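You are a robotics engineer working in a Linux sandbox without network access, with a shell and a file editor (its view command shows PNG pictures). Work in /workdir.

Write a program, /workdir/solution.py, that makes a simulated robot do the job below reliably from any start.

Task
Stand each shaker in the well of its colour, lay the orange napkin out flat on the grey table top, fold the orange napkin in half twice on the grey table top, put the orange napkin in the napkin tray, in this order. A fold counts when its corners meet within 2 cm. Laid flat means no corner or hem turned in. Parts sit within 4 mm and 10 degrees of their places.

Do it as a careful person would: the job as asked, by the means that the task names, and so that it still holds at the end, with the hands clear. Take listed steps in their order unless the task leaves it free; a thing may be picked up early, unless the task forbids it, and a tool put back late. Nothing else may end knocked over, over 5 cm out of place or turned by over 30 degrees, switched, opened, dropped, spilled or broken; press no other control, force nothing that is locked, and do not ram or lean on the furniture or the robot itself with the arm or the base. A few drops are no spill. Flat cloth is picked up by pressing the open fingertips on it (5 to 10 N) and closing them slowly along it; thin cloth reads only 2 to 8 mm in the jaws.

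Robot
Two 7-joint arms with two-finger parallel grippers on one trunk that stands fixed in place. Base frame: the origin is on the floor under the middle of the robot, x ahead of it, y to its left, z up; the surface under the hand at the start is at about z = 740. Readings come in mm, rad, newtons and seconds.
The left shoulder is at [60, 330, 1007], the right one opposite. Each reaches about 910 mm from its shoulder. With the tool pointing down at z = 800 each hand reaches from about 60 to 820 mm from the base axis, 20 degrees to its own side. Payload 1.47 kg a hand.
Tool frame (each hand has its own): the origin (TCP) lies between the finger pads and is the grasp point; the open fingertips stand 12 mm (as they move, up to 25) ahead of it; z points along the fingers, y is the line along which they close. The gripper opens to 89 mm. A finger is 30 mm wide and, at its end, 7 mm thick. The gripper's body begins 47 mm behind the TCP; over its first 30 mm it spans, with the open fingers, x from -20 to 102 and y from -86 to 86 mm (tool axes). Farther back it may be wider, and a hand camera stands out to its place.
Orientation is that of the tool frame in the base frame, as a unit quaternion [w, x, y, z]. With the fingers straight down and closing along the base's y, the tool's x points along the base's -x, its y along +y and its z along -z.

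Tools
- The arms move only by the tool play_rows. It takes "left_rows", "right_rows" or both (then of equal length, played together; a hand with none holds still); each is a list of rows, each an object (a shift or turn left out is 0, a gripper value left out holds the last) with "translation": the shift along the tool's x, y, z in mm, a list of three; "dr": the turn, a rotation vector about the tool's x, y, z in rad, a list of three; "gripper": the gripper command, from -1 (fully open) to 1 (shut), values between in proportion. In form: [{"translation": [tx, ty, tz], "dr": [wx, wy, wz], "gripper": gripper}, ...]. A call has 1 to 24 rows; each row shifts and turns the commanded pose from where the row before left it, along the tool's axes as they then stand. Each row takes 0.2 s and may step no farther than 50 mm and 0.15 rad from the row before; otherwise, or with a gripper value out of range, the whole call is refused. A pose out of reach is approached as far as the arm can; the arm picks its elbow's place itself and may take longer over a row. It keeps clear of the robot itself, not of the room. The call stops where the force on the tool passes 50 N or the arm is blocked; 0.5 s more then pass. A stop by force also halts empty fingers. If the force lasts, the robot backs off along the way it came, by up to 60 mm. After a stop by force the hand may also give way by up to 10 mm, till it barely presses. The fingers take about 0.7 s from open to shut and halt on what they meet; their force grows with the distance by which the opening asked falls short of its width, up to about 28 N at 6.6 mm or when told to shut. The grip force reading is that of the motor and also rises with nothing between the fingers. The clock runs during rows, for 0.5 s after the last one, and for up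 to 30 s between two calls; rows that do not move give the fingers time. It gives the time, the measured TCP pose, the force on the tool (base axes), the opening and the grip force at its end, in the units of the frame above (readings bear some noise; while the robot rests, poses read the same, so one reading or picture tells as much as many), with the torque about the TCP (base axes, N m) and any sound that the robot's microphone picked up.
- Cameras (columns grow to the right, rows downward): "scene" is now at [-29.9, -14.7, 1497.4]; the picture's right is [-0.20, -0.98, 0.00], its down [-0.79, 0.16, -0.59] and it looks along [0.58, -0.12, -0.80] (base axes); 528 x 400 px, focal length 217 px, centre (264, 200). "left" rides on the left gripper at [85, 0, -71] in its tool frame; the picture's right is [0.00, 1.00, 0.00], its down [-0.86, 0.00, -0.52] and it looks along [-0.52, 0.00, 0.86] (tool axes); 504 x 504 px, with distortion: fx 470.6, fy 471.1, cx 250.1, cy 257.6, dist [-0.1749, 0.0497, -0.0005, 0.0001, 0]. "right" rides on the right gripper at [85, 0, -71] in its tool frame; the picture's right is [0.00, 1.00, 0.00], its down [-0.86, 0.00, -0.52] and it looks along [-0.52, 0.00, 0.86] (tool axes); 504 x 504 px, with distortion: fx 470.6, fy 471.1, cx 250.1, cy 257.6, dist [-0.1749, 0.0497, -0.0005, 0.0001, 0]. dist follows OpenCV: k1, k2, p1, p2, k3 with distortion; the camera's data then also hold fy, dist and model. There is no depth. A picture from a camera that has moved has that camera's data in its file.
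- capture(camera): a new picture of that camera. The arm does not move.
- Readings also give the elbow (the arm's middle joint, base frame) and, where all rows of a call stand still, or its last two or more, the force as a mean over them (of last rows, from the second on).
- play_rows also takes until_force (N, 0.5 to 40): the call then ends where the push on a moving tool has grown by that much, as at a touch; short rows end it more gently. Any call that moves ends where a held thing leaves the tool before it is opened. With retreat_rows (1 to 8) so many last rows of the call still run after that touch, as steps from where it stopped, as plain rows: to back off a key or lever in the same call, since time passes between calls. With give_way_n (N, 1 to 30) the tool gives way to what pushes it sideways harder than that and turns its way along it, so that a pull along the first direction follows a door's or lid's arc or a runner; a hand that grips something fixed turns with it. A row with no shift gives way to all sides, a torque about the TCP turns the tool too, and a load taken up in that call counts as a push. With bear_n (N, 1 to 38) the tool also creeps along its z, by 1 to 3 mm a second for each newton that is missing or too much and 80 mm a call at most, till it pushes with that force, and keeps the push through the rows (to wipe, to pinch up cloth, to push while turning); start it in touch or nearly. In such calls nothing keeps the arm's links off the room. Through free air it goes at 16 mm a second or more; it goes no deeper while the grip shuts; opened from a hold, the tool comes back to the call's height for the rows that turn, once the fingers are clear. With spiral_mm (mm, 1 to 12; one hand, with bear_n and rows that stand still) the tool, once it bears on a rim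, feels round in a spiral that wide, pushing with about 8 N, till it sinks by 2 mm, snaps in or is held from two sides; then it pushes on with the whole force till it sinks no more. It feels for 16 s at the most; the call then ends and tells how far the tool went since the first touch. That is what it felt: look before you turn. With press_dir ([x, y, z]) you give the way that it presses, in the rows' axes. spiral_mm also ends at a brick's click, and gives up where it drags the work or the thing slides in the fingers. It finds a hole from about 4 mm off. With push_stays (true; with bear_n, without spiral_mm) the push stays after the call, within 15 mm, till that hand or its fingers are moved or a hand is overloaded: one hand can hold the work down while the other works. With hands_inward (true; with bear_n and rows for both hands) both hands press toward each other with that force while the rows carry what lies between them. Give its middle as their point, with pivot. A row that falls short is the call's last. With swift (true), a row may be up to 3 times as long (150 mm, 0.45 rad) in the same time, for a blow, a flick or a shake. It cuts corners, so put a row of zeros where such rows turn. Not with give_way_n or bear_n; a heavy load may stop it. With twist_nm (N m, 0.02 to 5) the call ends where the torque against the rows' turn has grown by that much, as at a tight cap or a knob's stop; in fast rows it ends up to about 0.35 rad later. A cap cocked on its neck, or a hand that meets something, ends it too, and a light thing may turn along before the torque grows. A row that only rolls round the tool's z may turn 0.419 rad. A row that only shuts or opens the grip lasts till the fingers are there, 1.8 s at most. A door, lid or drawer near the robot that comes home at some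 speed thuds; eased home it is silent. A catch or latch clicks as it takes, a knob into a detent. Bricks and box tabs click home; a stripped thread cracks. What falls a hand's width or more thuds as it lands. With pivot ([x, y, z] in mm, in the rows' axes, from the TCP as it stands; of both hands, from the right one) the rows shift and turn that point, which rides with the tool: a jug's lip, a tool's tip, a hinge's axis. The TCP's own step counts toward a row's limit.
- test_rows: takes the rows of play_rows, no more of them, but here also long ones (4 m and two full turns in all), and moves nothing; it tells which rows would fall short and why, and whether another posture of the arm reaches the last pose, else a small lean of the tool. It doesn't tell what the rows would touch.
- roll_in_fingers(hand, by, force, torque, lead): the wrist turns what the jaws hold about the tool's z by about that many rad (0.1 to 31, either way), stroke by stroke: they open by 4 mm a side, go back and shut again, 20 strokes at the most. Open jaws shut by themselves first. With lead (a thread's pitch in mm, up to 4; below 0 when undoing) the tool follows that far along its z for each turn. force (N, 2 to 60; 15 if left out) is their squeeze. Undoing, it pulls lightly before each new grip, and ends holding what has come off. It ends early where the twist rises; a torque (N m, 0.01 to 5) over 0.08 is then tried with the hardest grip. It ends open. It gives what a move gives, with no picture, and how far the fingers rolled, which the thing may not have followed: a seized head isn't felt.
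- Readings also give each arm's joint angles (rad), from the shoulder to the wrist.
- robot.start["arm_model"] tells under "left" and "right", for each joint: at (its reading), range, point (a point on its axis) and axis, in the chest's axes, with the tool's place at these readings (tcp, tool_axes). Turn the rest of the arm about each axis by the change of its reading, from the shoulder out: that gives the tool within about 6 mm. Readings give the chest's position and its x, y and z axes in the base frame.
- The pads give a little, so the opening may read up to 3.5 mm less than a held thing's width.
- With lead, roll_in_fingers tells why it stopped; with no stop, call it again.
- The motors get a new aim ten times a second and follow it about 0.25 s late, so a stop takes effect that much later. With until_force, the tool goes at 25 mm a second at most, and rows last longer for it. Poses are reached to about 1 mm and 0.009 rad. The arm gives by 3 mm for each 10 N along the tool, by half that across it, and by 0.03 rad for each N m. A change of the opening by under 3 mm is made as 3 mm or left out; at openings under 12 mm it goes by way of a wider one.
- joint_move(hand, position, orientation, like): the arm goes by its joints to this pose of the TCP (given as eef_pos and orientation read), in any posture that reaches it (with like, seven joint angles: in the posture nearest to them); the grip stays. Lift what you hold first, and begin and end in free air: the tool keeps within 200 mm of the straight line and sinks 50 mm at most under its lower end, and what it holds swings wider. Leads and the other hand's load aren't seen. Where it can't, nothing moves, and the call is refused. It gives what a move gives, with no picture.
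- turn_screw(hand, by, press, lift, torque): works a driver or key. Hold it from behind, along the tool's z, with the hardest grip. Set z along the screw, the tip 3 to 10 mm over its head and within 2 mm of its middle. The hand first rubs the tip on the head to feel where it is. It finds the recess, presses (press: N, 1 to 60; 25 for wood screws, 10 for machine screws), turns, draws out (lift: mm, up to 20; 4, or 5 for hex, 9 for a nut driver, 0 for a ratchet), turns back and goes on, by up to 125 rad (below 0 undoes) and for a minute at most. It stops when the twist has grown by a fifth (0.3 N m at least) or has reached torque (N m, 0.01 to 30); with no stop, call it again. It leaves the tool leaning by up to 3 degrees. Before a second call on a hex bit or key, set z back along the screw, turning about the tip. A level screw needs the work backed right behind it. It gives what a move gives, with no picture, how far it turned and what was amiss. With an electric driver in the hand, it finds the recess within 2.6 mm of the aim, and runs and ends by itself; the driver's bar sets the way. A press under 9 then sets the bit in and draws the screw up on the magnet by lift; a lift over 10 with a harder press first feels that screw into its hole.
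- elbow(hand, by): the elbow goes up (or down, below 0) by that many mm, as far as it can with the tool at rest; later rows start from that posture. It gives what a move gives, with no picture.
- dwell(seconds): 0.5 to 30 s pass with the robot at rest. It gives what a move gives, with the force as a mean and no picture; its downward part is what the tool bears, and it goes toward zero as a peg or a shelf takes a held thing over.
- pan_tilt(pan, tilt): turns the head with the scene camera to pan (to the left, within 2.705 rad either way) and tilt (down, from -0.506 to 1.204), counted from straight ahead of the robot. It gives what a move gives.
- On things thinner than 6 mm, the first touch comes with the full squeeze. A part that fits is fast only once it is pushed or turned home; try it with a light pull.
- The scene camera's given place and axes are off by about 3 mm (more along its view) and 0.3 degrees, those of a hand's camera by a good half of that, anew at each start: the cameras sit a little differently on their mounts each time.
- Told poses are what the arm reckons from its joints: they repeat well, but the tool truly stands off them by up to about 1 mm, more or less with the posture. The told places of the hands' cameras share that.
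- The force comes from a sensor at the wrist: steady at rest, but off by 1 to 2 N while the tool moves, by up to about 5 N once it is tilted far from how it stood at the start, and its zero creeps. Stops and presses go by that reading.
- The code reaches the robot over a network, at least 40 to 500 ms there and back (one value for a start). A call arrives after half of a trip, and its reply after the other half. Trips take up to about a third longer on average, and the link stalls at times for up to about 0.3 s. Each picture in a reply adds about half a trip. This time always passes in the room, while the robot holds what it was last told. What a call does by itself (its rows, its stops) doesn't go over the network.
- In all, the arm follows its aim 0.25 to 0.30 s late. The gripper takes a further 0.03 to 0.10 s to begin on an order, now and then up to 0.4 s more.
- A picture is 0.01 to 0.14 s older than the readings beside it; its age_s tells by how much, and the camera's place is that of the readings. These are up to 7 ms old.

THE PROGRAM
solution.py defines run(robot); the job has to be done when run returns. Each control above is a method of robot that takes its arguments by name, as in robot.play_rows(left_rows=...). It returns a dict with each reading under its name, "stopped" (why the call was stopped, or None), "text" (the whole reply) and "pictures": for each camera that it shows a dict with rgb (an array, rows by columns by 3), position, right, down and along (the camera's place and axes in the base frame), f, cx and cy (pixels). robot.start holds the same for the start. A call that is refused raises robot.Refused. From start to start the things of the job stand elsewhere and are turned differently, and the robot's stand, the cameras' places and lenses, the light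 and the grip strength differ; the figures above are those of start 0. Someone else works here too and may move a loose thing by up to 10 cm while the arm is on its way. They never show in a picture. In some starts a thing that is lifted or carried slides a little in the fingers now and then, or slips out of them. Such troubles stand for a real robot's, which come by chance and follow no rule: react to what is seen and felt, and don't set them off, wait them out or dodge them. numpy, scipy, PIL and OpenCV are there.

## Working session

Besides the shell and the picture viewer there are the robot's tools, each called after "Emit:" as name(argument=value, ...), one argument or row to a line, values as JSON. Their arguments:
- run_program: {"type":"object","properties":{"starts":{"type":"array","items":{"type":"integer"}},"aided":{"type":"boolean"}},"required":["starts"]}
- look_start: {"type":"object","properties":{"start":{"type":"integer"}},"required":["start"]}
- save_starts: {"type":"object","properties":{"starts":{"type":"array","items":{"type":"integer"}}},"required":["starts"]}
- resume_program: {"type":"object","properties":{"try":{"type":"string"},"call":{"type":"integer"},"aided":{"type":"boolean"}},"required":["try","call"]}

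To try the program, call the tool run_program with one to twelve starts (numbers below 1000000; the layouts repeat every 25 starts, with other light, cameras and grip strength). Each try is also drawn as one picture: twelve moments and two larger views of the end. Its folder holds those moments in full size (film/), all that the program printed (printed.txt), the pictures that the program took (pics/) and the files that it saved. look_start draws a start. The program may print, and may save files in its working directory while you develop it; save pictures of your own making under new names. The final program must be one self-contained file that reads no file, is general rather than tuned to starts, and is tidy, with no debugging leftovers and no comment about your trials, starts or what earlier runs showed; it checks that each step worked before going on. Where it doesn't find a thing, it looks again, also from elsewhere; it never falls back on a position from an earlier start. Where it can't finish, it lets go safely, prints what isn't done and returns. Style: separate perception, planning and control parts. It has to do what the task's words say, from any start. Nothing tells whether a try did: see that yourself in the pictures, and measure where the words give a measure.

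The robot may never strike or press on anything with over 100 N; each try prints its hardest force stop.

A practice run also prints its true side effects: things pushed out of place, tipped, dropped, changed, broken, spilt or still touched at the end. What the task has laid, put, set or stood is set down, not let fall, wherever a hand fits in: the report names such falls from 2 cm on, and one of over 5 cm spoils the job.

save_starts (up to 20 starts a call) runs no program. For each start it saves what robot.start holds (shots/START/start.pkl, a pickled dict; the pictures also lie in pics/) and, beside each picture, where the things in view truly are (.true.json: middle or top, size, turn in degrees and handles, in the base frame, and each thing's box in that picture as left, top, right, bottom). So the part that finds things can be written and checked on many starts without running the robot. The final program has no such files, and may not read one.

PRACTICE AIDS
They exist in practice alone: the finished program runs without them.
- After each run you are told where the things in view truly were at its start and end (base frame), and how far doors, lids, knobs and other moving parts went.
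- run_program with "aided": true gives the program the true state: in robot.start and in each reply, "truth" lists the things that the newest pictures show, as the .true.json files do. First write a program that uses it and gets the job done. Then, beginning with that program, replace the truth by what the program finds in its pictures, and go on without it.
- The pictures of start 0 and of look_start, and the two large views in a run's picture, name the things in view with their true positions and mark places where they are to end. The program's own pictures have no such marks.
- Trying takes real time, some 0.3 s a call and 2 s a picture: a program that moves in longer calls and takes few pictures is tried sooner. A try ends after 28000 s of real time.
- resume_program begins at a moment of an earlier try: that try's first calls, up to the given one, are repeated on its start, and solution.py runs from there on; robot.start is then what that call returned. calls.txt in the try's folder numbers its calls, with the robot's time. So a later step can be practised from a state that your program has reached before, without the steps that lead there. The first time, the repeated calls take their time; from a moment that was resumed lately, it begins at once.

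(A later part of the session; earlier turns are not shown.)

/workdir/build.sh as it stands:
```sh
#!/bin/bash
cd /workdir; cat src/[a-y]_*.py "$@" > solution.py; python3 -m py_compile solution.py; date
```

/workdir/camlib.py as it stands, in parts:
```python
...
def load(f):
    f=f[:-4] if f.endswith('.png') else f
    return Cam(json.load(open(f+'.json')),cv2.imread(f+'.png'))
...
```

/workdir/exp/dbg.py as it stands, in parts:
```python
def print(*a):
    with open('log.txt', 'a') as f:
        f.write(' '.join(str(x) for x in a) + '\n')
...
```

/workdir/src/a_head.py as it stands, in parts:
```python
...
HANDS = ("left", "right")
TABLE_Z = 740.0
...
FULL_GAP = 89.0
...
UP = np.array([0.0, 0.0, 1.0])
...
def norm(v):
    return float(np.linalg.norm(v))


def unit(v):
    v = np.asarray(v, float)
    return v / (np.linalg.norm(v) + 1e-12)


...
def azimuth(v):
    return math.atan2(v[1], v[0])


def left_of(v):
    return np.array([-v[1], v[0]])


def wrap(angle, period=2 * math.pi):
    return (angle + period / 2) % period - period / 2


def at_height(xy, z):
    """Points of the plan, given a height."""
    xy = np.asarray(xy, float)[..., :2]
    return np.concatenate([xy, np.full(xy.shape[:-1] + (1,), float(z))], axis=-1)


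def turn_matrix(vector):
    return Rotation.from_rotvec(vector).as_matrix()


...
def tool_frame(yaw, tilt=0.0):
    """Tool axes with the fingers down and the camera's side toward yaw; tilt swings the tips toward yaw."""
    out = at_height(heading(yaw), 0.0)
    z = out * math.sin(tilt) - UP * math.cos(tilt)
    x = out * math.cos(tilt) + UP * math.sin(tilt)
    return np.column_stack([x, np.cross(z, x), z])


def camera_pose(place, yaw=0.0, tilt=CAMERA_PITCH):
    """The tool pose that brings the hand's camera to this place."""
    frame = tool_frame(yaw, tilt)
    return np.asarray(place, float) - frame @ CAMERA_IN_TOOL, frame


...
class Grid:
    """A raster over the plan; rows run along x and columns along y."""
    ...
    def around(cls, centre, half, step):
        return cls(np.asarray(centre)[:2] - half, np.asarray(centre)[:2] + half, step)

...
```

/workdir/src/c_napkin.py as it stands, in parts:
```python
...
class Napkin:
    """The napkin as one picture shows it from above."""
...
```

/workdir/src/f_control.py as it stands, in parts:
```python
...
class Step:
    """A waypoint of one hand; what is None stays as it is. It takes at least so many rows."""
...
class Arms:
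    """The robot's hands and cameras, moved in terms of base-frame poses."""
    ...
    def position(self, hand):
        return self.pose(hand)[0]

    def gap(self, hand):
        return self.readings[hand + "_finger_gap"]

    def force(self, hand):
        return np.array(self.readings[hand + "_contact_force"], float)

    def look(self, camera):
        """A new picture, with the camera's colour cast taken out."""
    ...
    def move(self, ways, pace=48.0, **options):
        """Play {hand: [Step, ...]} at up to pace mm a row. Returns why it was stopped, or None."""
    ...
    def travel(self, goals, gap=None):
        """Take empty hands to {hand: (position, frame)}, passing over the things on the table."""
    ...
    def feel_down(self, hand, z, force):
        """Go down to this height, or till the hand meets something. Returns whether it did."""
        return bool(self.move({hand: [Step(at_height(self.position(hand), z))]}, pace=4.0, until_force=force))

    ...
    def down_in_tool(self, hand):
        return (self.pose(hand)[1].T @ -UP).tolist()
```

```bash
cd /workdir; cat src/g_shakers.py exp/dbg.py exp/e4.py offl.py
```

```text
# ======================================================================================================
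# The job's steps
# ======================================================================================================

SURVEYS = (
    ({"left": (450, 130, 1270), "right": (450, -260, 1270)}, {"left": (740, 130, 1270), "right": (740, -230, 1270)}),
    ({"left": (540, 300, 1290), "right": (540, -60, 1290)}, {"left": (700, 0, 1290), "right": (660, -400, 1290)}),
)


def survey(arms, world, attempt=0):
    """Look over the whole table and renew what is known; later attempts add other viewpoints."""
    arms.rest()
    slanted, above = [arms.look("scene")], []
    for stations in SURVEYS[:attempt + 1]:
        for station in stations:
            arms.travel({hand: camera_pose(place) for hand, place in station.items()}, FULL_GAP)
            above += [arms.look(hand) for hand in station]
    world.table = world.table or find_table(above)
    world.stand = find_stand(above)
    world.tray = find_tray(above, world.table) or world.tray
    if world.stand is None:
        raise Trouble("the stand is not in view")
    world.standing = name_shakers(above + slanted, standing_caps(above, world), COLOURS)
    return above


def standing_caps(pictures, world):
    """The caps of all upright shakers in these pictures, each from the view most nearly above it."""
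    found = []
    for picture in pictures:
        for _, xy, _ in find_caps(picture, Grid.around(picture.place, 290, 0.8), TABLE_Z + SHAKER_HEIGHT, 0.65):
            cap = at_height(xy, TABLE_Z + SHAKER_HEIGHT)
            if world.stand.distance(cap) < 0:
                cap = picture.slide(cap, WELL_FLOOR + SHAKER_HEIGHT)
            if world.table.margin(cap) > 0:
                found.append((norm(cap[:2] - picture.place[:2]), cap))
    caps = []
    for _, cap in sorted(found, key=lambda entry: entry[0]):
        if all(norm(cap[:2] - other[:2]) > 25 for other in caps):
            caps.append(cap)
    return caps


def grasp_shaker(arms, world, colour, hand, frame):
    """Take a standing shaker. Returns its cap's place in the tool frame and the camera's error in height."""
    cap = world.standing[colour]
    arms.rest(*(other for other in HANDS if other != hand))
    arms.travel({hand: (cap + (LOOK_RISE - GRASP_DEPTH) * UP, frame)}, PICK_GAP)
    caps = find_caps(arms.look(hand), Grid.around(cap, 24, 0.5), cap[2])
    if not caps:
        raise Trouble(f"the {colour} shaker is not where it stood")
    grasp = at_height(caps[0][1], cap[2] - GRASP_DEPTH)
    print('DBG look', colour, hand, np.round(grasp[:2] - cap[:2], 1), caps[0][0])
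    arms.move({hand: [Step(grasp + 42 * UP, frame)]})
    if arms.feel_down(hand, grasp[2], 4.0):
        raise Trouble(f"the fingers met something on their way round the {colour} shaker")
    arms.move({hand: [Step(gap=2 * SHAKER_RADIUS + 4), Step(gap=0.0), Step()]})
    seen = measure_cap(arms.look(hand), at_height(arms.position(hand), cap[2]), 10)
    print('DBG grasp', arms.gap(hand), seen if seen is None else np.round(seen - at_height(arms.position(hand), cap[2]), 2))
    if seen is None or abs(arms.gap(hand) - 2 * SHAKER_RADIUS) > 5:
        raise Trouble(f"the {colour} shaker is not in the fingers")
    position, frame = arms.pose(hand)
    return frame.T @ (seen - position), seen[2] - cap[2]


def seat_shaker(arms, world, colour, hand, height_error):
    """From the place before its well, look at the well and at the held shaker and put the one in the other."""
    picture = arms.look(hand)
    picture.place[2] -= height_error
    position, frame = arms.pose(hand)
    cap = measure_cap(picture, position + GRASP_DEPTH * UP, 12)
    if cap is None or arms.gap(hand) < 2 * SHAKER_RADIUS - 5:
        raise Trouble(f"the {colour} shaker has left the fingers")
    well = measure_ring(picture, well_of(world.stand, colour), colour)
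    if well is None:
        raise Trouble(f"the {colour} well is not where it was")
    foot_to_tcp = position - cap + SHAKER_HEIGHT * UP
    print('DBG well', np.round(well - well_of(world.stand, colour), 1), np.round(foot_to_tcp, 2))
    arms.move({hand: [Step(at_height(well + foot_to_tcp[:2], position[2]))]}, pace=25.0)
    arms.settle(hand, at_height(well, STAND_TOP + 5) + foot_to_tcp, frame)
    floor = WELL_FLOOR + foot_to_tcp[2]
    arms.feel_down(hand, floor - 6, 4.0)
    print('DBG seat', np.round(arms.position(hand) - at_height(well, WELL_FLOOR) - foot_to_tcp, 2), arms.force(hand))
    if arms.position(hand)[2] > floor + 4:
        arms.move({hand: [Step(rows=4)]}, bear_n=8.0, spiral_mm=4.0, press_dir=arms.down_in_tool(hand))
        print('DBG spiral', np.round(arms.position(hand) - at_height(well, WELL_FLOOR) - foot_to_tcp, 2), arms.force(hand), arms.readings['text'][:300])
    if arms.position(hand)[2] > floor + 4:
        raise Trouble(f"the {colour} shaker does not enter its well")
    arms.set_gap(RELEASE_GAP, hand)
    arms.move({hand: [Step(arms.position(hand) + 40 * UP)]}, pace=14.0)
    world.standing[colour] = at_height(well, WELL_FLOOR + SHAKER_HEIGHT)


def bring_home(arms, world, colour, plan):
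    hand = plan.hand
    start = world.standing[colour]
    held, height_error = grasp_shaker(arms, world, colour, hand, tool_frame(plan.pick_yaw, plan.tilt))
    way = plan_carry(world, colour, arms.position(hand), well_of(world.stand, colour), (plan.pick_yaw, plan.place_yaw), plan.tilt)
    print('DBG way', [np.round(f).tolist() for f, _ in way])
    stopped = arms.move({hand: [Step(foot + (SHAKER_HEIGHT - GRASP_DEPTH) * UP, tool_frame(yaw, plan.tilt)) for foot, yaw in way] + [Step()]}, pace=30.0)
    print('DBG carry', stopped)
    seat_shaker(arms, world, colour, hand, height_error)


def stand_shakers(arms, world):
    survey(arms, world)
    print(world.standing)
    while True:
        todo = [c for c in world.standing if not world.is_home(c) and well_in_reach(world.stand, c)]
        todo.sort(key=lambda c: -min(norm(well_of(world.stand, c) - s[:2]) for s in SHOULDERS.values()))
        if not todo:
            break
        for colour in todo:
            plan = plan_transfer(world, colour, seated_cap(world.stand, colour))
            print(colour, plan, arms.readings['t'])
            if plan:
                bring_home(arms, world, colour, plan)
                break
        else:
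            break


def print(*a):
    with open('log.txt', 'a') as f:
        f.write(' '.join(str(x) for x in a) + '\n')
def dsave(name, im):
    im = np.asarray(im)
    if im.dtype != np.uint8:
        im = (np.clip(im, 0, 1) * 255).astype(np.uint8)
    if im.ndim == 3:
        im = im[..., ::-1]
    cv2.imwrite(name, im[::-1, ::-1])
np.set_printoptions(suppress=True, precision=1, linewidth=200, legacy='1.25')
def run(robot):
    arms, world = Arms(robot), World()
    for hand in HANDS:
        arms.swing(hand, *REST[hand])
    try:
        stand_shakers(arms, world)
    except Trouble as t:
        print('TROUBLE', t)
        arms.look('scene')
        return
    arms.rest()
    print('done')
import json, glob, cv2, numpy as np, os
exec(open('/workdir/src/a_head.py').read()); exec(open('/workdir/src/b_percep.py').read())
def loadpic(f,gap=89,tint=None):
    f=f[:-4] if f.endswith('.png') else f
    d=json.load(open(f+'.json')); d['rgb']=cv2.imread(f+'.png')[...,::-1]
    tool=None
    if 'scene' not in f:
        C=np.array([[0,1,0],[-0.856,0,-0.517],[-0.517,0,0.856]]); A=np.array([d['right'],d['down'],d['along']])
        R=A.T@C; tool=(np.array(d['position'])-R@CAMERA_IN_TOOL,R)
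    p=Picture(d,tool,gap)
    p.rgb/= (p.table_tint() if tint is None else tint).astype(np.float32)
    return p
def truth(s):
    T={}
    for c in ('scene','left','right'):
        for th in json.load(open(f'/workdir/shots/{s%25}/pics/000_{c}.true.json'))['things']:
            T[th['name']+('_top' if 'top' in th else '')]=th
    return T
NAMES=dict(zip(COLOURS,['paprika shaker','garlic shaker','parsley shaker','pepper shaker','sea salt shaker']))
def save(f,im):
    im=np.asarray(im)
    if im.dtype!=np.uint8: im=(np.clip(im,0,1)*255).astype(np.uint8)
    if im.ndim==3: im=im[...,::-1]
    cv2.imwrite(f,im[::-1,::-1])
exec(open('/workdir/src/c_napkin.py').read())
def draw_napkin(n,true=(),s=1.0):
    im=(np.clip(n.colours,0,1)*255).astype(np.uint8)[::-1,::-1,::-1].copy()
    im=cv2.resize(im,None,fx=s,fy=s)
    def px(p):
        c=(np.array(p[:2])-n.grid.low)/n.grid.step
        return int(round((n.grid.shape[1]-1-c[1])*s)),int(round((n.grid.shape[0]-1-c[0])*s))
    for p in n.outline[::3]: cv2.circle(im,px(p),0,(255,255,0),-1)
    for t in true: cv2.circle(im,px(t),7,(255,0,0),1)
    for c in n.corners:
        cv2.line(im,px(c.tip),px(c.tip+15*c.outward),(0,255,0) if c.quality>.5 else (0,0,255),1)
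        cv2.putText(im,'%d/%d'%(c.quality*100,math.degrees(c.angle)),px(c.tip+22*c.outward+[0,18]),0,0.4,(0,0,0),1)
    return im
```

```bash
cd /workdir; cat t2.py; ls runs; ls runs/010_start2 runs/010_start2/pics | head -80; tail -5 runs/010_start2/calls.txt; cat mont.py
```

```text
from offl import *
from mont import mont
out=[]
for r,s in [('007',s) for s in (1,2,3,5,9,12,18,23)]+[('010',0),('010',4)]:
    f=sorted(glob.glob(f'runs/{r}_start{s}/pics/*right.png'))[1]
    T=truth(s)['orange napkin']
    n=Napkin(loadpic(f),Grid.around(T['centre'],170,1.0))
    out.append(draw_napkin(n,T['own_corners'],1.15))
mont(out,'r.png',5)
003_start23
004_start9
005_start0
006_start0
007_start1
007_start12
007_start18
007_start2
007_start23
007_start3
007_start5
007_start9
008_start0
008_start2
008_start4
008_start9
009_start0
009_start4
009_start9
010_start0
010_start2
010_start4
runs/010_start2:
calls.txt
film
film.png
log.txt
pics
printed.txt
solution.py

runs/010_start2/pics:
000_left.json
000_left.png
000_right.json
000_right.png
000_scene.json
000_scene.png
004_scene.json
004_scene.png
006_left.json
006_left.png
007_right.json
007_right.png
010_left.json
010_left.png
011_right.json
011_right.png
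015_left.json
015_left.png
020_left.json
020_left.png
023_left.json
023_left.png
036_right.json
036_right.png
042_right.json
042_right.png
044_right.json
044_right.png
056_right.json
056_right.png
061_right.json
061_right.png
063_right.json
063_right.png
075_right.json
075_right.png
080_right.json
080_right.png
082_right.json
082_right.png
093_right.json
093_right.png
098_right.json
098_right.png
100_right.json
100_right.png
83 147.3 s play_rows
84 149.6 s play_rows
85 150.9 s play_rows
86 152.4 s play_rows
87 155.7 s play_rows
import sys, cv2, numpy as np
def mont(files,out,cols=3,scale=1.0):
    ims=[cv2.imread(f) if isinstance(f,str) else f for f in files]
    if scale!=1: ims=[cv2.resize(i,None,fx=scale,fy=scale,interpolation=cv2.INTER_AREA if scale<1 else cv2.INTER_CUBIC) for i in ims]
    h=max(i.shape[0] for i in ims); w=max(i.shape[1] for i in ims)
    rows=(len(ims)+cols-1)//cols
    M=np.zeros((rows*h,cols*w,3),np.uint8)
    for k,i in enumerate(ims):
        M[k//cols*h:k//cols*h+i.shape[0],k%cols*w:k%cols*w+i.shape[1]]=i
    cv2.imwrite(out,M)
if __name__=='__main__':
    mont(sys.argv[4:],sys.argv[1],int(sys.argv[2]),float(sys.argv[3]))
```

```bash
cd /workdir; python3 - <<'E'
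import json
for s in range(25):
    T={}
    for c in ('scene','left','right'):
        for th in json.load(open(f'shots/{s}/pics/000_{c}.true.json'))['things']:
            T[th['name']]=th
    n=[v for k,v in T.items() if 'napkin' in k and 'tray' not in k]
    if s==0: print(n, list(T))
    for v in n: print(s, v.get('own_corners'), v.get('lies_open'), v.get('top_z'))
E
```

```text
[{'name': 'orange napkin', 'centre': [325.0, -372.0, 754.0], 'corners': [[221.0, -349.0, 741.0], [265.0, -444.0, 743.0], [429.0, -455.0, 742.0], [396.0, -248.0, 741.0]], 'top_z': 797.0, 'own_corners': [[277.0, -294.0, 741.0], [265.0, -444.0, 743.0], [395.0, -493.0, 741.0], [396.0, -248.0, 741.0]], 'lies_open': 0.44, 'box': [6, -13, 282, 181]}] ['cruet stand', 'paprika shaker', 'garlic shaker', 'parsley shaker', 'pepper shaker', 'sea salt shaker', 'orange napkin', 'grey table top', 'napkin tray', 'teal t-shirt']
0 [[277.0, -294.0, 741.0], [265.0, -444.0, 743.0], [395.0, -493.0, 741.0], [396.0, -248.0, 741.0]] 0.44 797.0
1 [[298.0, -302.0, 741.0], [289.0, -447.0, 743.0], [497.0, -477.0, 749.0], [439.0, -286.0, 741.0]] 0.47 793.0
2 [[287.0, -282.0, 742.0], [277.0, -430.0, 743.0], [402.0, -436.0, 741.0], [391.0, -257.0, 741.0]] 0.36 791.0
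3 [[270.0, -247.0, 741.0], [290.0, -402.0, 743.0], [429.0, -437.0, 741.0], [431.0, -249.0, 741.0]] 0.4 790.0
4 [[297.0, -309.0, 741.0], [283.0, -445.0, 742.0], [393.0, -457.0, 741.0], [381.0, -258.0, 741.0]] 0.37 794.0
5 [[311.0, -257.0, 741.0], [293.0, -422.0, 743.0], [419.0, -439.0, 745.0], [465.0, -257.0, 743.0]] 0.4 799.0
6 [[322.0, -294.0, 741.0], [294.0, -443.0, 743.0], [432.0, -479.0, 741.0], [455.0, -282.0, 741.0]] 0.43 792.0
7 [[277.0, -290.0, 741.0], [285.0, -437.0, 742.0], [418.0, -443.0, 741.0], [396.0, -261.0, 741.0]] 0.38 796.0
8 [[353.0, -253.0, 741.0], [361.0, -400.0, 742.0], [493.0, -409.0, 741.0], [452.0, -224.0, 741.0]] 0.39 786.0
9 [[335.0, -281.0, 741.0], [318.0, -434.0, 744.0], [413.0, -469.0, 741.0], [411.0, -260.0, 741.0]] 0.37 787.0
10 [[311.0, -280.0, 741.0], [287.0, -435.0, 743.0], [442.0, -467.0, 741.0], [421.0, -270.0, 741.0]] 0.42 787.0
11 [[316.0, -278.0, 741.0], [263.0, -427.0, 742.0], [409.0, -487.0, 741.0], [401.0, -292.0, 743.0]] 0.39 787.0
12 [[337.0, -328.0, 741.0], [250.0, -456.0, 763.0], [376.0, -502.0, 741.0], [440.0, -331.0, 741.0]] 0.39 786.0
13 [[287.0, -253.0, 741.0], [248.0, -407.0, 743.0], [388.0, -432.0, 741.0], [374.0, -232.0, 741.0]] 0.41 785.0
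14 [[295.0, -296.0, 759.0], [249.0, -442.0, 743.0], [396.0, -486.0, 741.0], [372.0, -272.0, 741.0]] 0.39 788.0
15 [[284.0, -275.0, 741.0], [269.0, -435.0, 743.0], [406.0, -472.0, 741.0], [417.0, -303.0, 741.0]] 0.39 792.0
16 [[268.0, -252.0, 741.0], [253.0, -412.0, 743.0], [388.0, -419.0, 741.0], [376.0, -207.0, 741.0]] 0.41 802.0
17 [[326.0, -283.0, 741.0], [288.0, -430.0, 743.0], [391.0, -483.0, 741.0], [439.0, -285.0, 741.0]] 0.39 797.0
18 [[393.0, -52.0, 750.0], [374.0, -214.0, 743.0], [541.0, -239.0, 741.0], [505.0, -92.0, 741.0]] 0.42 788.0
19 [[309.0, -245.0, 741.0], [271.0, -398.0, 743.0], [394.0, -449.0, 741.0], [438.0, -270.0, 741.0]] 0.39 797.0
20 [[312.0, -240.0, 741.0], [284.0, -396.0, 743.0], [419.0, -432.0, 748.0], [405.0, -233.0, 741.0]] 0.42 791.0
21 [[298.0, -271.0, 741.0], [289.0, -424.0, 754.0], [399.0, -413.0, 741.0], [424.0, -256.0, 741.0]] 0.37 800.0
22 [[376.0, -305.0, 748.0], [326.0, -451.0, 745.0], [402.0, -476.0, 741.0], [475.0, -295.0, 741.0]] 0.36 802.0
23 [[406.0, -155.0, 741.0], [416.0, -294.0, 742.0], [513.0, -300.0, 741.0], [493.0, -86.0, 741.0]] 0.38 797.0
24 [[296.0, -286.0, 741.0], [260.0, -437.0, 748.0], [391.0, -466.0, 741.0], [405.0, -292.0, 741.0]] 0.37 795.0
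```

```bash
cd /workdir; python3 t2.py
```

```text
(no output)
```

View /workdir/r.png

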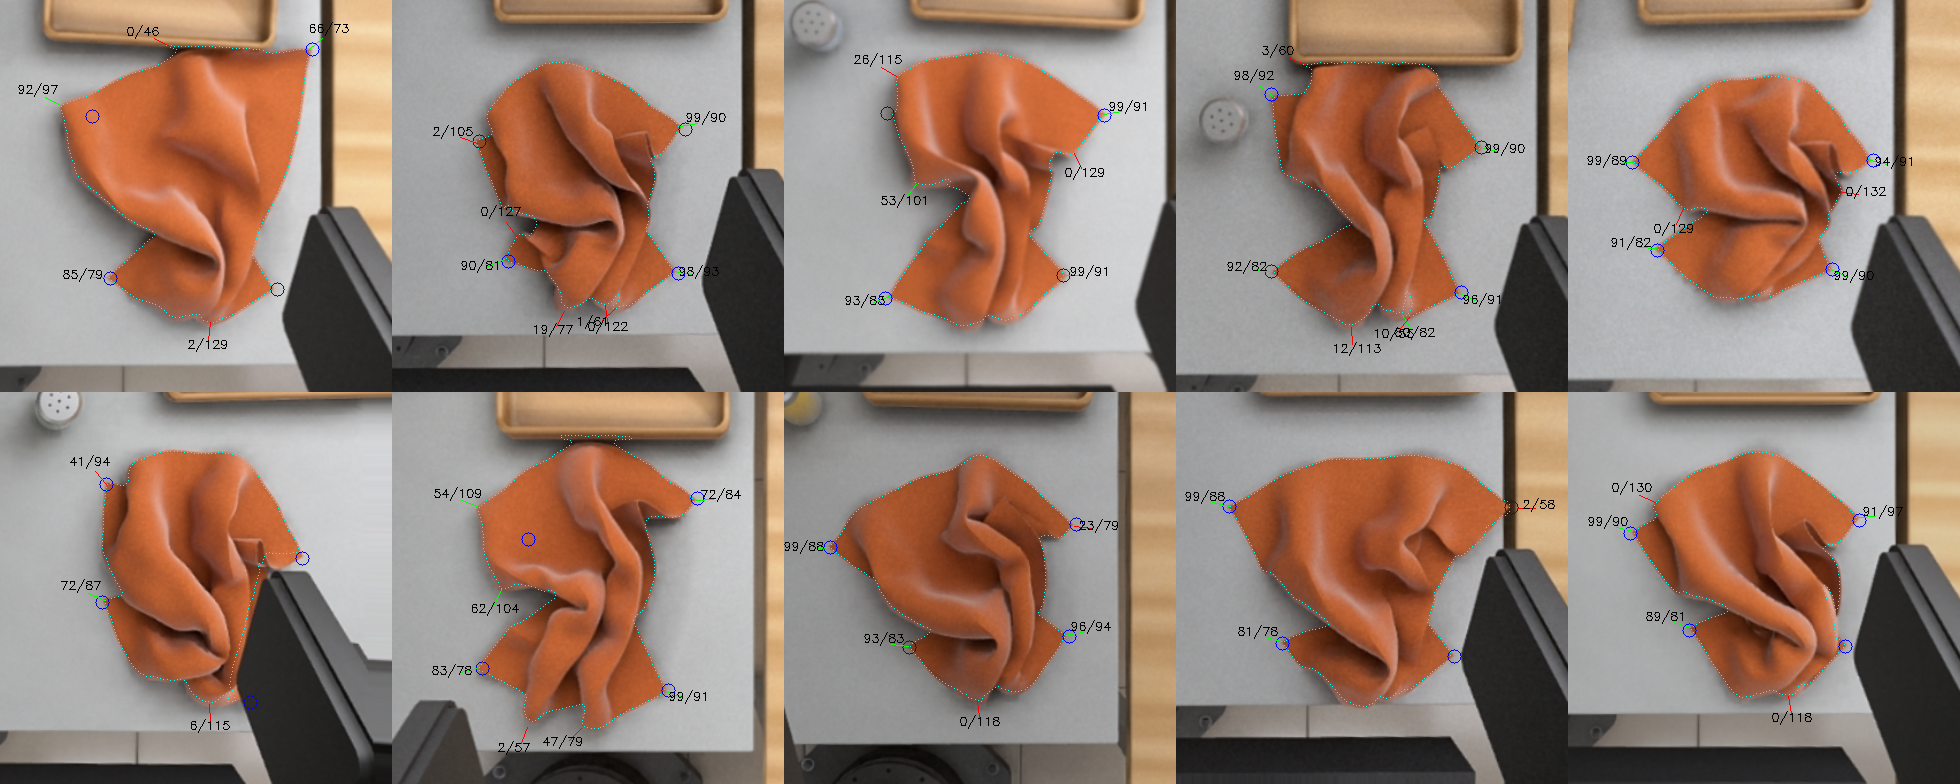

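```bash
cd /workdir; cat > exp/cl.py <<'E'
def tr(arms, label=''):
    for t in arms.readings.get('truth') or []:
        if t['name'] == 'orange napkin':
            print('TRUTH', label, 't=%.0f' % arms.readings['t'], t.get('own_corners'), t.get('lies_open'), t.get('top_z'), {k: v for k, v in t.items() if k not in ('name','own_corners','lies_open','top_z','box','corners','centre')})
            return np.array(t['own_corners'])
def st(arms, label):
    print(label, 't=%.1f' % arms.readings['t'], arms.readings.get('stopped'), *[(h[0], arms.position(h), arms.gap(h), arms.force(h)) for h in HANDS])
def draw(n, name, s=1.0):
    im=(np.clip(n.colours,0,1)*255).astype(np.uint8)[::-1,::-1,::-1].copy()
    im=cv2.resize(im,None,fx=s,fy=s)
    def px(p):
        c=(np.array(p[:2])-n.grid.low)/n.grid.step
        return int(round((n.grid.shape[1]-1-c[1])*s)),int(round((n.grid.shape[0]-1-c[0])*s))
    for p in n.outline[::3]: cv2.circle(im,px(p),0,(255,255,0),-1)
    for c in n.corners:
        cv2.line(im,px(c.tip),px(c.tip+15*c.outward),(0,255,0) if c.quality>.5 else (0,0,255),1)
        cv2.putText(im,'%d/%d'%(c.quality*100,math.degrees(c.angle)),px(c.tip+22*c.outward+[0,18]),0,0.4,(0,0,0),1)
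    cv2.imwrite(name, im)
def view(arms, hand, centre, name, z=1270, half=240):
    arms.travel({hand: camera_pose((centre[0]-30, centre[1], z))}, FULL_GAP)
    n = Napkin(arms.look(hand), Grid.around(centre, half, 1.0))
    draw(n, name)
    tr(arms, name)
    print('  corners', [(c.tip, int(math.degrees(azimuth(c.outward))), round(c.quality, 2)) for c in n.corners if c.quality > .3], n.area)
    return n
def pinch(arms, hand, xy, yaw, gap=40.0, force=7.0, gaps=(30, 20, 12, 0)):
    arms.travel({hand: (at_height(xy, TABLE_Z + 45), tool_frame(yaw))}, gap)
    arms.move({hand: [Step(at_height(xy, TABLE_Z + 33))]})
    arms.feel_down(hand, TABLE_Z + 15, 3.0)
    st(arms, 'touch')
    arms.move({hand: [Step(gap=gap, rows=2)] + [Step(gap=g) for g in gaps]}, bear_n=force)
    st(arms, 'pinched')
def near(n, xy):
    return min(n.corners, key=lambda c: norm(c.tip - np.asarray(xy)[:2]) + 30 * (1 - c.quality))
def yaw_for(way, prefer):
    return prefer + wrap(azimuth(way) + math.pi / 2 - prefer, math.pi)
E
cat > exp/e5.py <<'E'
def run(robot):
    arms = Arms(robot)
    n = view(arms, 'right', (350, -350), 'v0.png', 1200)
    T = tr(arms)
    c0, c1 = near(n, T[0]), near(n, T[1])
    arms.travel({'right': camera_pose((400, -560, 1200))})
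    y0 = yaw_for(c0.outward, 0.0)
    pinch(arms, 'left', c0.tip - 18 * c0.outward, y0, 36.0)
    y1 = yaw_for(c1.outward, 0.0)
    away = unit(c0.tip - c1.tip)
    arms.move({'left': [Step(arms.position('left') + 15 * UP), Step(at_height(c1.tip + 240 * away, 790), tool_frame(math.radians(30)))]}, pace=25)
    st(arms, 'dragged')
    arms.look('scene'); tr(arms)
    pinch(arms, 'right', c1.tip - 18 * c1.outward, y1, 36.0)
    arms.move({'right': [Step(arms.position('right') + 25 * UP)]}, pace=25)
    mid = np.array([400.0, -150.0])
    arms.move({'left': [Step(at_height(mid + [0, 110], 1100), tool_frame(math.radians(45)))], 'right': [Step(at_height(mid - [0, 110], 1100), tool_frame(math.radians(-45)))]}, pace=30)
    st(arms, 'lifted')
    arms.look('scene'); tr(arms)
    for k in range(8):
        arms.move({'left': [Step(at_height(mid + [0, 115 + 5 * k], 1100)), Step(rows=3)], 'right': [Step(at_height(mid - [0, 115 + 5 * k], 1100)), Step(rows=3)]}, pace=30)
        st(arms, 'stretch')
        if arms.force('right')[1] - arms.force('left')[1] > 5: break
    arms.look('scene'); tr(arms)
    arms.look('left'); arms.look('right')
E
./build.sh exp/dbg.py exp/cl.py exp/e5.py
```

```text
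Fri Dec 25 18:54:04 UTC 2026
```

Emit:
resume_program(
  try="010_start2",
  call=87,
  aided=true,
)

```text
start 2: the program ran to its end; ended at 210 s after 27 calls; force stops 0; side effects: table napkin is still touched; picture: runs/011_start2/film.png
truly, at the start (base frame, mm): cruet stand middle [673.0, -102.0, 751.0], turned -91.0 degrees; paprika shaker middle [475.0, 7.0, 772.0], turned -10.0 degrees; garlic shaker middle [466.0, -67.0, 772.0], turned 72.0 degrees; parsley shaker middle [473.0, -139.0, 772.0], turned -88.0 degrees; pepper shaker middle [772.0, -175.0, 772.0], turned 21.0 degrees; sea salt shaker middle [578.0, -206.0, 772.0], turned -91.0 degrees; orange napkin middle [344.0, -351.0, 756.0], its own corners [[287.0, -282.0, 742.0], [277.0, -430.0, 743.0], [402.0, -436.0, 741.0], [391.0, -257.0, 741.0]], 36% lying open; grey table top top [580.0, 175.0, 740.0], turned 90.0 degrees; napkin tray top [590.0, -370.0, 745.0], turned -90.0 degrees; napkin tray middle [590.0, -370.0, 752.0], turned -90.0 degrees; teal t-shirt middle [491.0, 310.0, 742.0], its own corners (two of the hem, then the upper outer ends) [[259.0, 144.0, 742.0], [259.0, 477.0, 742.0], [606.0, 563.0, 743.0], [606.0, 58.0, 743.0]], the middle of its top edge [694.0, 310.0, 742.0], 100% lying open
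truly, at the end (base frame, mm): cruet stand middle [673.0, -102.0, 751.0], turned -91.0 degrees; garlic shaker middle [674.0, -47.0, 780.0], turned 94.0 degrees; parsley shaker middle [673.0, -103.0, 780.0], turned -43.0 degrees; pepper shaker middle [673.0, -158.0, 780.0], turned 75.0 degrees; sea salt shaker middle [671.0, -214.0, 780.0], turned -34.0 degrees; orange napkin middle [400.0, -6.0, 884.0], its own corners [[390.0, -24.0, 1069.0], [369.0, 3.0, 802.0], [356.0, -100.0, 741.0], [389.0, 66.0, 844.0]], 14% lying open; napkin tray top [590.0, -370.0, 745.0], turned -90.0 degrees; napkin tray middle [590.0, -370.0, 752.0], turned -90.0 degrees
```

```bash
cd /workdir; cat runs/011_start2/log.txt; ls runs/011_start2/ runs/011_start2/pics
```

```text
TRUTH v0.png t=158 [[287.0, -282.0, 742.0], [277.0, -430.0, 743.0], [402.0, -436.0, 741.0], [391.0, -257.0, 741.0]] 0.36 791.0 {}
  corners [(array([ 278.4, -427.4]), -98, 0.99), (array([ 404.4, -432.9]), -80, 0.99), (array([ 288.8, -279. ]), 112, 0.94)] 25643.0
TRUTH  t=158 [[287.0, -282.0, 742.0], [277.0, -430.0, 743.0], [402.0, -436.0, 741.0], [391.0, -257.0, 741.0]] 0.36 791.0 {}
touch t=168.2 stopped in row 4 (left hand): the force on the tool changed by as much as was asked; the commanded pose now lies on the row's line, as far along as the tool got ('l', array([ 295.7, -296.2,  766.1]), 36.4, array([ 0. , -0.1,  0.6])) ('r', array([ 365.4, -560.4, 1095.5]), 88.8, array([-0.4, -0.1, -0.6]))
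pinched t=171.7 None ('l', array([ 296.4, -297.1,  766.5]), 10.8, array([-0.2,  0.3,  6.9])) ('r', array([ 365.4, -560.3, 1095.5]), 88.8, array([-0.5, -0.3, -0.6]))
dragged t=173.8 None ('l', array([ 294.1, -186.5,  785.2]), 1.2, array([ 0. , -0.2,  0. ])) ('r', array([ 365.5, -560.4, 1095.4]), 88.8, array([-0.4, -0.3, -0.3]))
TRUTH  t=174 [[268.0, -198.0, 765.0], [203.0, -350.0, 741.0], [397.0, -437.0, 741.0], [451.0, -249.0, 741.0]] 0.58 783.0 {}
touch t=181.4 stopped in row 4 (right hand): the force on the tool changed by as much as was asked; the commanded pose now lies on the row's line, as far along as the tool got ('l', array([ 294.3, -186.5,  785.2]), 1.2, array([-0.1,  0. , -0.2])) ('r', array([ 280.5, -409.1,  765.5]), 35.6, array([-1.1,  0.3,  0.7]))
pinched t=188.9 None ('l', array([ 294.2, -186.4,  785.2]), 1.2, array([ 0. ,  0. , -0.2])) ('r', array([ 280.3, -409.1,  765.2]), 0.0, array([-2.6,  0.6,  7.3]))
lifted t=193.6 None ('l', array([ 399.9,  -39.5, 1100.1]), 1.2, array([ 0.1,  0.3, -0.9])) ('r', array([ 401. , -260.9, 1099.9]), 0.0, array([-0.1,  0.4, -0.6]))
TRUTH  t=194 [[389.0, -65.0, 1070.0], [383.0, -46.0, 801.0], [351.0, -112.0, 741.0], [395.0, 32.0, 846.0]] 0.13 1077.0 {}
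stretch t=195.9 None ('l', array([ 399.7,  -35.4, 1099.5]), 1.2, array([ 0.1,  0. , -0.5])) ('r', array([ 400.4, -265. , 1100.1]), 0.0, array([-0.2, -0.1, -0.5]))
stretch t=197.6 None ('l', array([ 400.6,  -30.3, 1100.4]), 1.2, array([-0.2, -0.3, -0.6])) ('r', array([ 399.4, -269.9, 1100. ]), 0.0, array([-0.5, -0.2, -0.4]))
stretch t=199.3 None ('l', array([ 400.2,  -25. , 1099.2]), 1.2, array([-0.1, -0.1, -0.5])) ('r', array([ 400.1, -274.8, 1100.4]), 0.0, array([-0.5, -0.1, -0.5]))
stretch t=201.0 None ('l', array([ 399.8,  -19.9, 1100.3]), 1.2, array([-0.1, -0.1, -0.3])) ('r', array([ 400.4, -279.8, 1099.4]), 0.0, array([-0.3, -0.1, -0.5]))
stretch t=202.7 None ('l', array([ 399.5,  -14.6, 1100.2]), 1.2, array([ 0. , -0.1, -0.5])) ('r', array([ 399.5, -285.1, 1100.3]), 0.0, array([ 0. ,  0.2, -0.4]))
stretch t=204.4 None ('l', array([ 400. ,  -10.5, 1100.1]), 1.2, array([-0.3, -0.3, -0.5])) ('r', array([ 400. , -289.9, 1099.9]), 0.0, array([-0.2, -0.2, -0.4]))
stretch t=206.1 None ('l', array([ 400.4,   -4.9, 1099.9]), 1.2, array([-0.1,  0.2, -0.4])) ('r', array([ 400.3, -295.3, 1100.1]), 0.0, array([-0.4,  0. , -0.3]))
stretch t=207.8 None ('l', array([ 400.3,    0.4, 1099.9]), 1.2, array([-0.1,  0. , -0.8])) ('r', array([ 399.3, -299.6, 1100.1]), 0.0, array([-0.2,  0. , -0.5]))
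TRUTH  t=208 [[390.0, -24.0, 1069.0], [371.0, 1.0, 802.0], [356.0, -100.0, 741.0], [388.0, 66.0, 844.0]] 0.14 1077.0 {}
runs/011_start2/:
calls.txt
film
film.png
log.txt
pics
printed.txt
solution.py
v0.png

runs/011_start2/pics:
113_right.json
113_right.png
122_scene.json
122_scene.png
130_scene.json
130_scene.png
140_scene.json
140_scene.png
141_left.json
141_left.png
142_right.json
142_right.png
```

View /workdir/runs/011_start2/film.png

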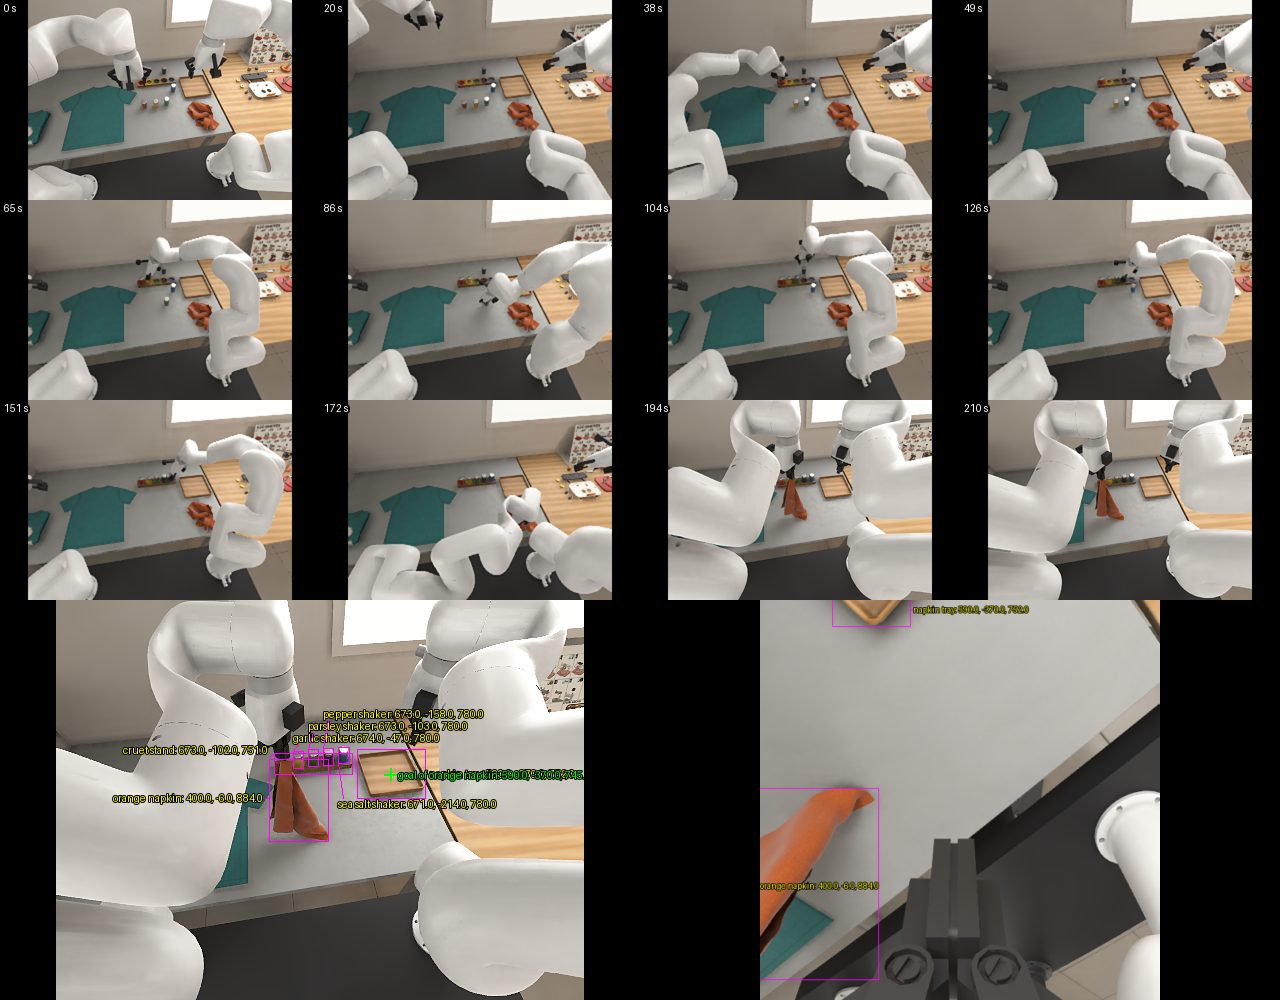

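```bash
cd /workdir; python3 - <<'E'
import pickle
s=pickle.load(open('shots/0/start.pkl','rb'))
for h in ('left','right'):
    m=s['arm_model'][h]
    print(h,[ (j['range']) for j in m['joints']] if 'joints' in m else m)
E
cat >> exp/cl.py <<'E'
def lean(frame, toward, angle):
    return turn_matrix(angle * at_height(left_of(unit(toward)), 0.0)) @ frame
def tip_pose(tip, frame):
    return np.asarray(tip) - 25.0 * frame[:, 2], frame
def tipstep(xy, h, frame, **k):
    return Step(*tip_pose(at_height(xy, TABLE_Z + h), frame), **k)
def pinch(arms, hand, xy, frame, gap=36.0, force=7.0, gaps=(27, 18, 9, 0)):
    arms.travel({hand: tip_pose(at_height(xy, TABLE_Z + 20), frame)}, gap)
    arms.move({hand: [tipstep(xy, 8, frame)]})
    arms.feel_down(hand, TABLE_Z + 15, 3.0)
    st(arms, 'touch')
    arms.move({hand: [Step(gap=gap, rows=2)] + [Step(gap=g) for g in gaps] + [Step(rows=2)]}, bear_n=force, press_dir=arms.down_in_tool(hand))
    st(arms, 'pinched')
E
cat > exp/e5.py <<'E'
def run(robot):
    arms = Arms(robot)
    n = view(arms, 'right', (350, -350), 'v0.png', 1200)
    T = tr(arms)
    c0, c1 = near(n, T[0]), near(n, T[1])
    arms.travel({'right': camera_pose((400, -560, 1200))})
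    y0 = yaw_for(c0.outward, 0.0)
    p0, p1 = c0.tip - 18 * c0.outward, c1.tip - 18 * c1.outward
    pinch(arms, 'left', p0, tool_frame(y0))
    y1 = yaw_for(c1.outward, 0.0)
    away = unit(c0.tip - c1.tip)
    arms.move({'left': [tipstep(p0, 6, tool_frame(y0)), tipstep(p0, 10, lean(tool_frame(y0), away, 0.55))]}, pace=25)
    st(arms, 'leaned')
    pinch(arms, 'right', p1, tool_frame(y1))
    arms.look('scene'); tr(arms)
    mid = (p0 + p1) / 2
    arms.move({'left': [tipstep(p0 + 30 * away, 40, lean(tool_frame(y0), away, 0.55))], 'right': [tipstep(p1 - 10 * away, 40, tool_frame(y1))]}, pace=25)
    mid = np.array([400.0, -150.0])
    arms.move({'left': [Step(at_height(mid + [0, 110], 1090), tool_frame(math.radians(45)))], 'right': [Step(at_height(mid - [0, 110], 1090), tool_frame(math.radians(-45)))]}, pace=30)
    st(arms, 'lifted')
    arms.look('scene'); tr(arms)
    for k in range(8):
        arms.move({'left': [Step(at_height(mid + [0, 115 + 4 * k], 1090)), Step(rows=3)], 'right': [Step(at_height(mid - [0, 115 + 4 * k], 1090)), Step(rows=3)]}, pace=30)
        st(arms, 'stretch')
        if arms.force('right')[1] - arms.force('left')[1] > 4: break
    arms.look('scene'); tr(arms)
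    arms.look('left'); arms.look('right')
E
./build.sh exp/dbg.py exp/cl.py exp/e5.py
```

```text
left {'at': [0.50807, 0.04084, 0.10071, 1.91899, -0.00489, 1.18246, -2.53177], 'range': [[-3.05433, 3.05433], [-2.02458, 2.05949], [-3.05433, 3.05433], [-0.05236, 3.15905], [-3.05433, 3.05433], [-1.65806, 3.10669], [-3.05433, 3.05433]], 'point': [[60.0, 330.0, 0.0], [60.0, 330.0, 0.0], [70.5, 324.2, 292.8], [113.5, 294.2, 290.6], [397.5, 96.0, 232.5], [397.5, 96.0, 232.5], [459.7, 52.4, 135.4]], 'axis': [[0.0, 0.0, -1.0], [0.4864, 0.8737, 0.0], [-0.0357, 0.0199, -0.9992], [0.5718, 0.8204, -0.0041], [-0.7583, 0.5304, 0.3791], [0.5733, 0.8193, 0.0004], [0.0001, -0.0006, 1.0]], 'slides': [False, False, False, False, False, False, False], 'tcp': [459.7, 52.5, -14.3], 'tool_axes': [[-1.0, 0.0007, 0.0001], [0.0007, 1.0, 0.0006], [-0.0001, 0.0006, -1.0]]}
right {'at': [1.24285, -0.81315, -0.69464, 2.21535, -0.48398, 1.60274, -2.4377], 'range': [[-3.05433, 3.05433], [-2.02458, 2.05949], [-3.05433, 3.05433], [-0.05236, 3.15905], [-3.05433, 3.05433], [-1.65806, 3.10669], [-3.05433, 3.05433]], 'point': [[60.0, -330.0, 0.0], [60.0, -330.0, 0.0], [-8.6, -531.5, 201.4], [32.2, -516.1, 230.7], [314.4, -323.1, 310.6], [314.4, -323.1, 310.6], [372.4, -273.7, 213.7]], 'axis': [[0.0, 0.0, 1.0], [-0.9467, 0.3222, 0.0], [-0.234, -0.6877, 0.6872], [-0.5856, 0.664, 0.465], [0.761, 0.6479, 0.0332], [-0.6483, 0.7614, 0.0], [0.001, 0.0008, -1.0]], 'slides': [False, False, False, False, False, False, False], 'tcp': [372.6, -273.6, 63.9], 'tool_axes': [[-1.0, -0.0015, -0.001], [-0.0015, 1.0, 0.0008], [0.001, 0.0008, -1.0]]}
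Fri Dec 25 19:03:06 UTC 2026
```

Emit:
resume_program(
  try="010_start2",
  call=87,
  aided=true,
)

```text
start 2: the program ran to its end; ended at 202 s after 23 calls; force stops 0; side effects: table napkin is still touched; picture: runs/012_start2/film.png
truly, at the start (base frame, mm): cruet stand middle [673.0, -102.0, 751.0], turned -91.0 degrees; paprika shaker middle [475.0, 7.0, 772.0], turned -10.0 degrees; garlic shaker middle [466.0, -67.0, 772.0], turned 72.0 degrees; parsley shaker middle [473.0, -139.0, 772.0], turned -88.0 degrees; pepper shaker middle [772.0, -175.0, 772.0], turned 21.0 degrees; sea salt shaker middle [578.0, -206.0, 772.0], turned -91.0 degrees; orange napkin middle [344.0, -351.0, 756.0], its own corners [[287.0, -282.0, 742.0], [277.0, -430.0, 743.0], [402.0, -436.0, 741.0], [391.0, -257.0, 741.0]], 36% lying open; grey table top top [580.0, 175.0, 740.0], turned 90.0 degrees; napkin tray top [590.0, -370.0, 745.0], turned -90.0 degrees; napkin tray middle [590.0, -370.0, 752.0], turned -90.0 degrees; teal t-shirt middle [491.0, 310.0, 742.0], its own corners (two of the hem, then the upper outer ends) [[259.0, 144.0, 742.0], [259.0, 477.0, 742.0], [606.0, 563.0, 743.0], [606.0, 58.0, 743.0]], the middle of its top edge [694.0, 310.0, 742.0], 100% lying open
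truly, at the end (base frame, mm): cruet stand middle [673.0, -102.0, 751.0], turned -91.0 degrees; paprika shaker middle [675.0, 10.0, 780.0], turned 11.0 degrees; parsley shaker middle [673.0, -103.0, 780.0], turned -43.0 degrees; pepper shaker middle [673.0, -158.0, 780.0], turned 75.0 degrees; sea salt shaker middle [671.0, -214.0, 780.0], turned -34.0 degrees; orange napkin middle [408.0, -147.0, 971.0], its own corners [[380.0, -24.0, 1060.0], [389.0, -265.0, 1071.0], [414.0, -279.0, 836.0], [427.0, -18.0, 844.0]], 19% lying open; napkin tray middle [590.0, -370.0, 752.0], turned -90.0 degrees
```

```bash
cd /workdir; cat runs/012_start2/log.txt; ls runs/012_start2/pics; tail -3 runs/012_start2/calls.txt
```

```text
TRUTH v0.png t=158 [[287.0, -282.0, 742.0], [277.0, -430.0, 743.0], [402.0, -436.0, 741.0], [391.0, -257.0, 741.0]] 0.36 791.0 {}
  corners [(array([ 278.5, -427.3]), -98, 0.99), (array([ 404.4, -432.9]), -80, 0.99), (array([ 288.8, -279.1]), 112, 0.94)] 25564.0
TRUTH  t=158 [[287.0, -282.0, 742.0], [277.0, -430.0, 743.0], [402.0, -436.0, 741.0], [391.0, -257.0, 741.0]] 0.36 791.0 {}
touch t=168.3 stopped in row 4 (left hand): the force on the tool changed by as much as was asked; the commanded pose now lies on the row's line, as far along as the tool got ('l', array([ 295.9, -296.5,  766.1]), 36.0, array([0. , 0.1, 0.8])) ('r', array([ 365.5, -560.4, 1095.3]), 88.8, array([-0.5, -0.2, -0.6]))
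pinched t=176.2 None ('l', array([ 297.1, -296.6,  766.3]), 7.6, array([-0.2,  0. ,  6.2])) ('r', array([ 365.5, -560.3, 1095.3]), 88.8, array([-0.4, -0.2, -0.6]))
leaned t=178.1 None ('l', array([ 295.5, -281.7,  767.9]), 1.6, array([ 0.4, -1.7,  2.4])) ('r', array([ 365.6, -560.4, 1095.3]), 88.8, array([-0.4, -0.3, -0.6]))
touch t=183.5 stopped in row 4 (right hand): the force on the tool changed by as much as was asked; the commanded pose now lies on the row's line, as far along as the tool got ('l', array([ 295.2, -280.9,  767.8]), 1.6, array([-0.8,  0.3,  1.9])) ('r', array([ 281.6, -410.7,  766.8]), 35.6, array([-0.6,  0. ,  0.3]))
pinched t=186.8 None ('l', array([ 295.3, -281.1,  767.9]), 1.6, array([-0.4, -0.1, -0.4])) ('r', array([ 282.9, -410.8,  766.8]), 2.0, array([-1.7, -0.7,  9.7]))
TRUTH  t=187 [[277.0, -287.0, 741.0], [266.0, -409.0, 747.0], [402.0, -436.0, 741.0], [396.0, -255.0, 741.0]] 0.39 791.0 {}
lifted t=192.4 None ('l', array([ 399.3,  -40.5, 1089.9]), 1.6, array([-0.2,  0. , -0.8])) ('r', array([ 400.5, -260. , 1089.6]), 2.0, array([-0.4,  0.1, -0.8]))
TRUTH  t=192 [[380.0, -38.0, 1064.0], [389.0, -250.0, 1070.0], [408.0, -291.0, 838.0], [433.0, -28.0, 844.0]] 0.21 1075.0 {}
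stretch t=194.6 None ('l', array([ 401.1,  -34.4, 1089.8]), 1.6, array([ 0. , -0.1, -0.4])) ('r', array([ 399.8, -264.3, 1089.5]), 2.0, array([-0.3,  0.2, -0.5]))
stretch t=196.4 None ('l', array([ 399.4,  -31.4, 1089.6]), 1.6, array([-0.1, -0.4, -0.4])) ('r', array([ 400.2, -269.9, 1090.6]), 2.0, array([-0.6,  0.1, -0.6]))
stretch t=198.1 None ('l', array([ 399.8,  -27.2, 1090.1]), 1.6, array([ 0.1, -1.8, -0.5])) ('r', array([ 399.6, -272.2, 1089.6]), 2.0, array([-0.4,  1.6, -0.4]))
stretch t=199.8 None ('l', array([ 400.2,  -24.9, 1089.9]), 1.6, array([-0.2, -5.7, -0.4])) ('r', array([ 400.7, -275.3, 1090.3]), 2.0, array([-0.1,  5. , -0.2]))
TRUTH  t=200 [[380.0, -24.0, 1060.0], [389.0, -265.0, 1071.0], [414.0, -279.0, 836.0], [427.0, -18.0, 844.0]] 0.19 1076.0 {}
114_right.json
114_right.png
128_scene.json
128_scene.png
131_scene.json
131_scene.png
136_scene.json
136_scene.png
137_left.json
137_left.png
138_right.json
138_right.png
108 200.2 s capture
109 200.7 s capture
110 201.3 s capture
```

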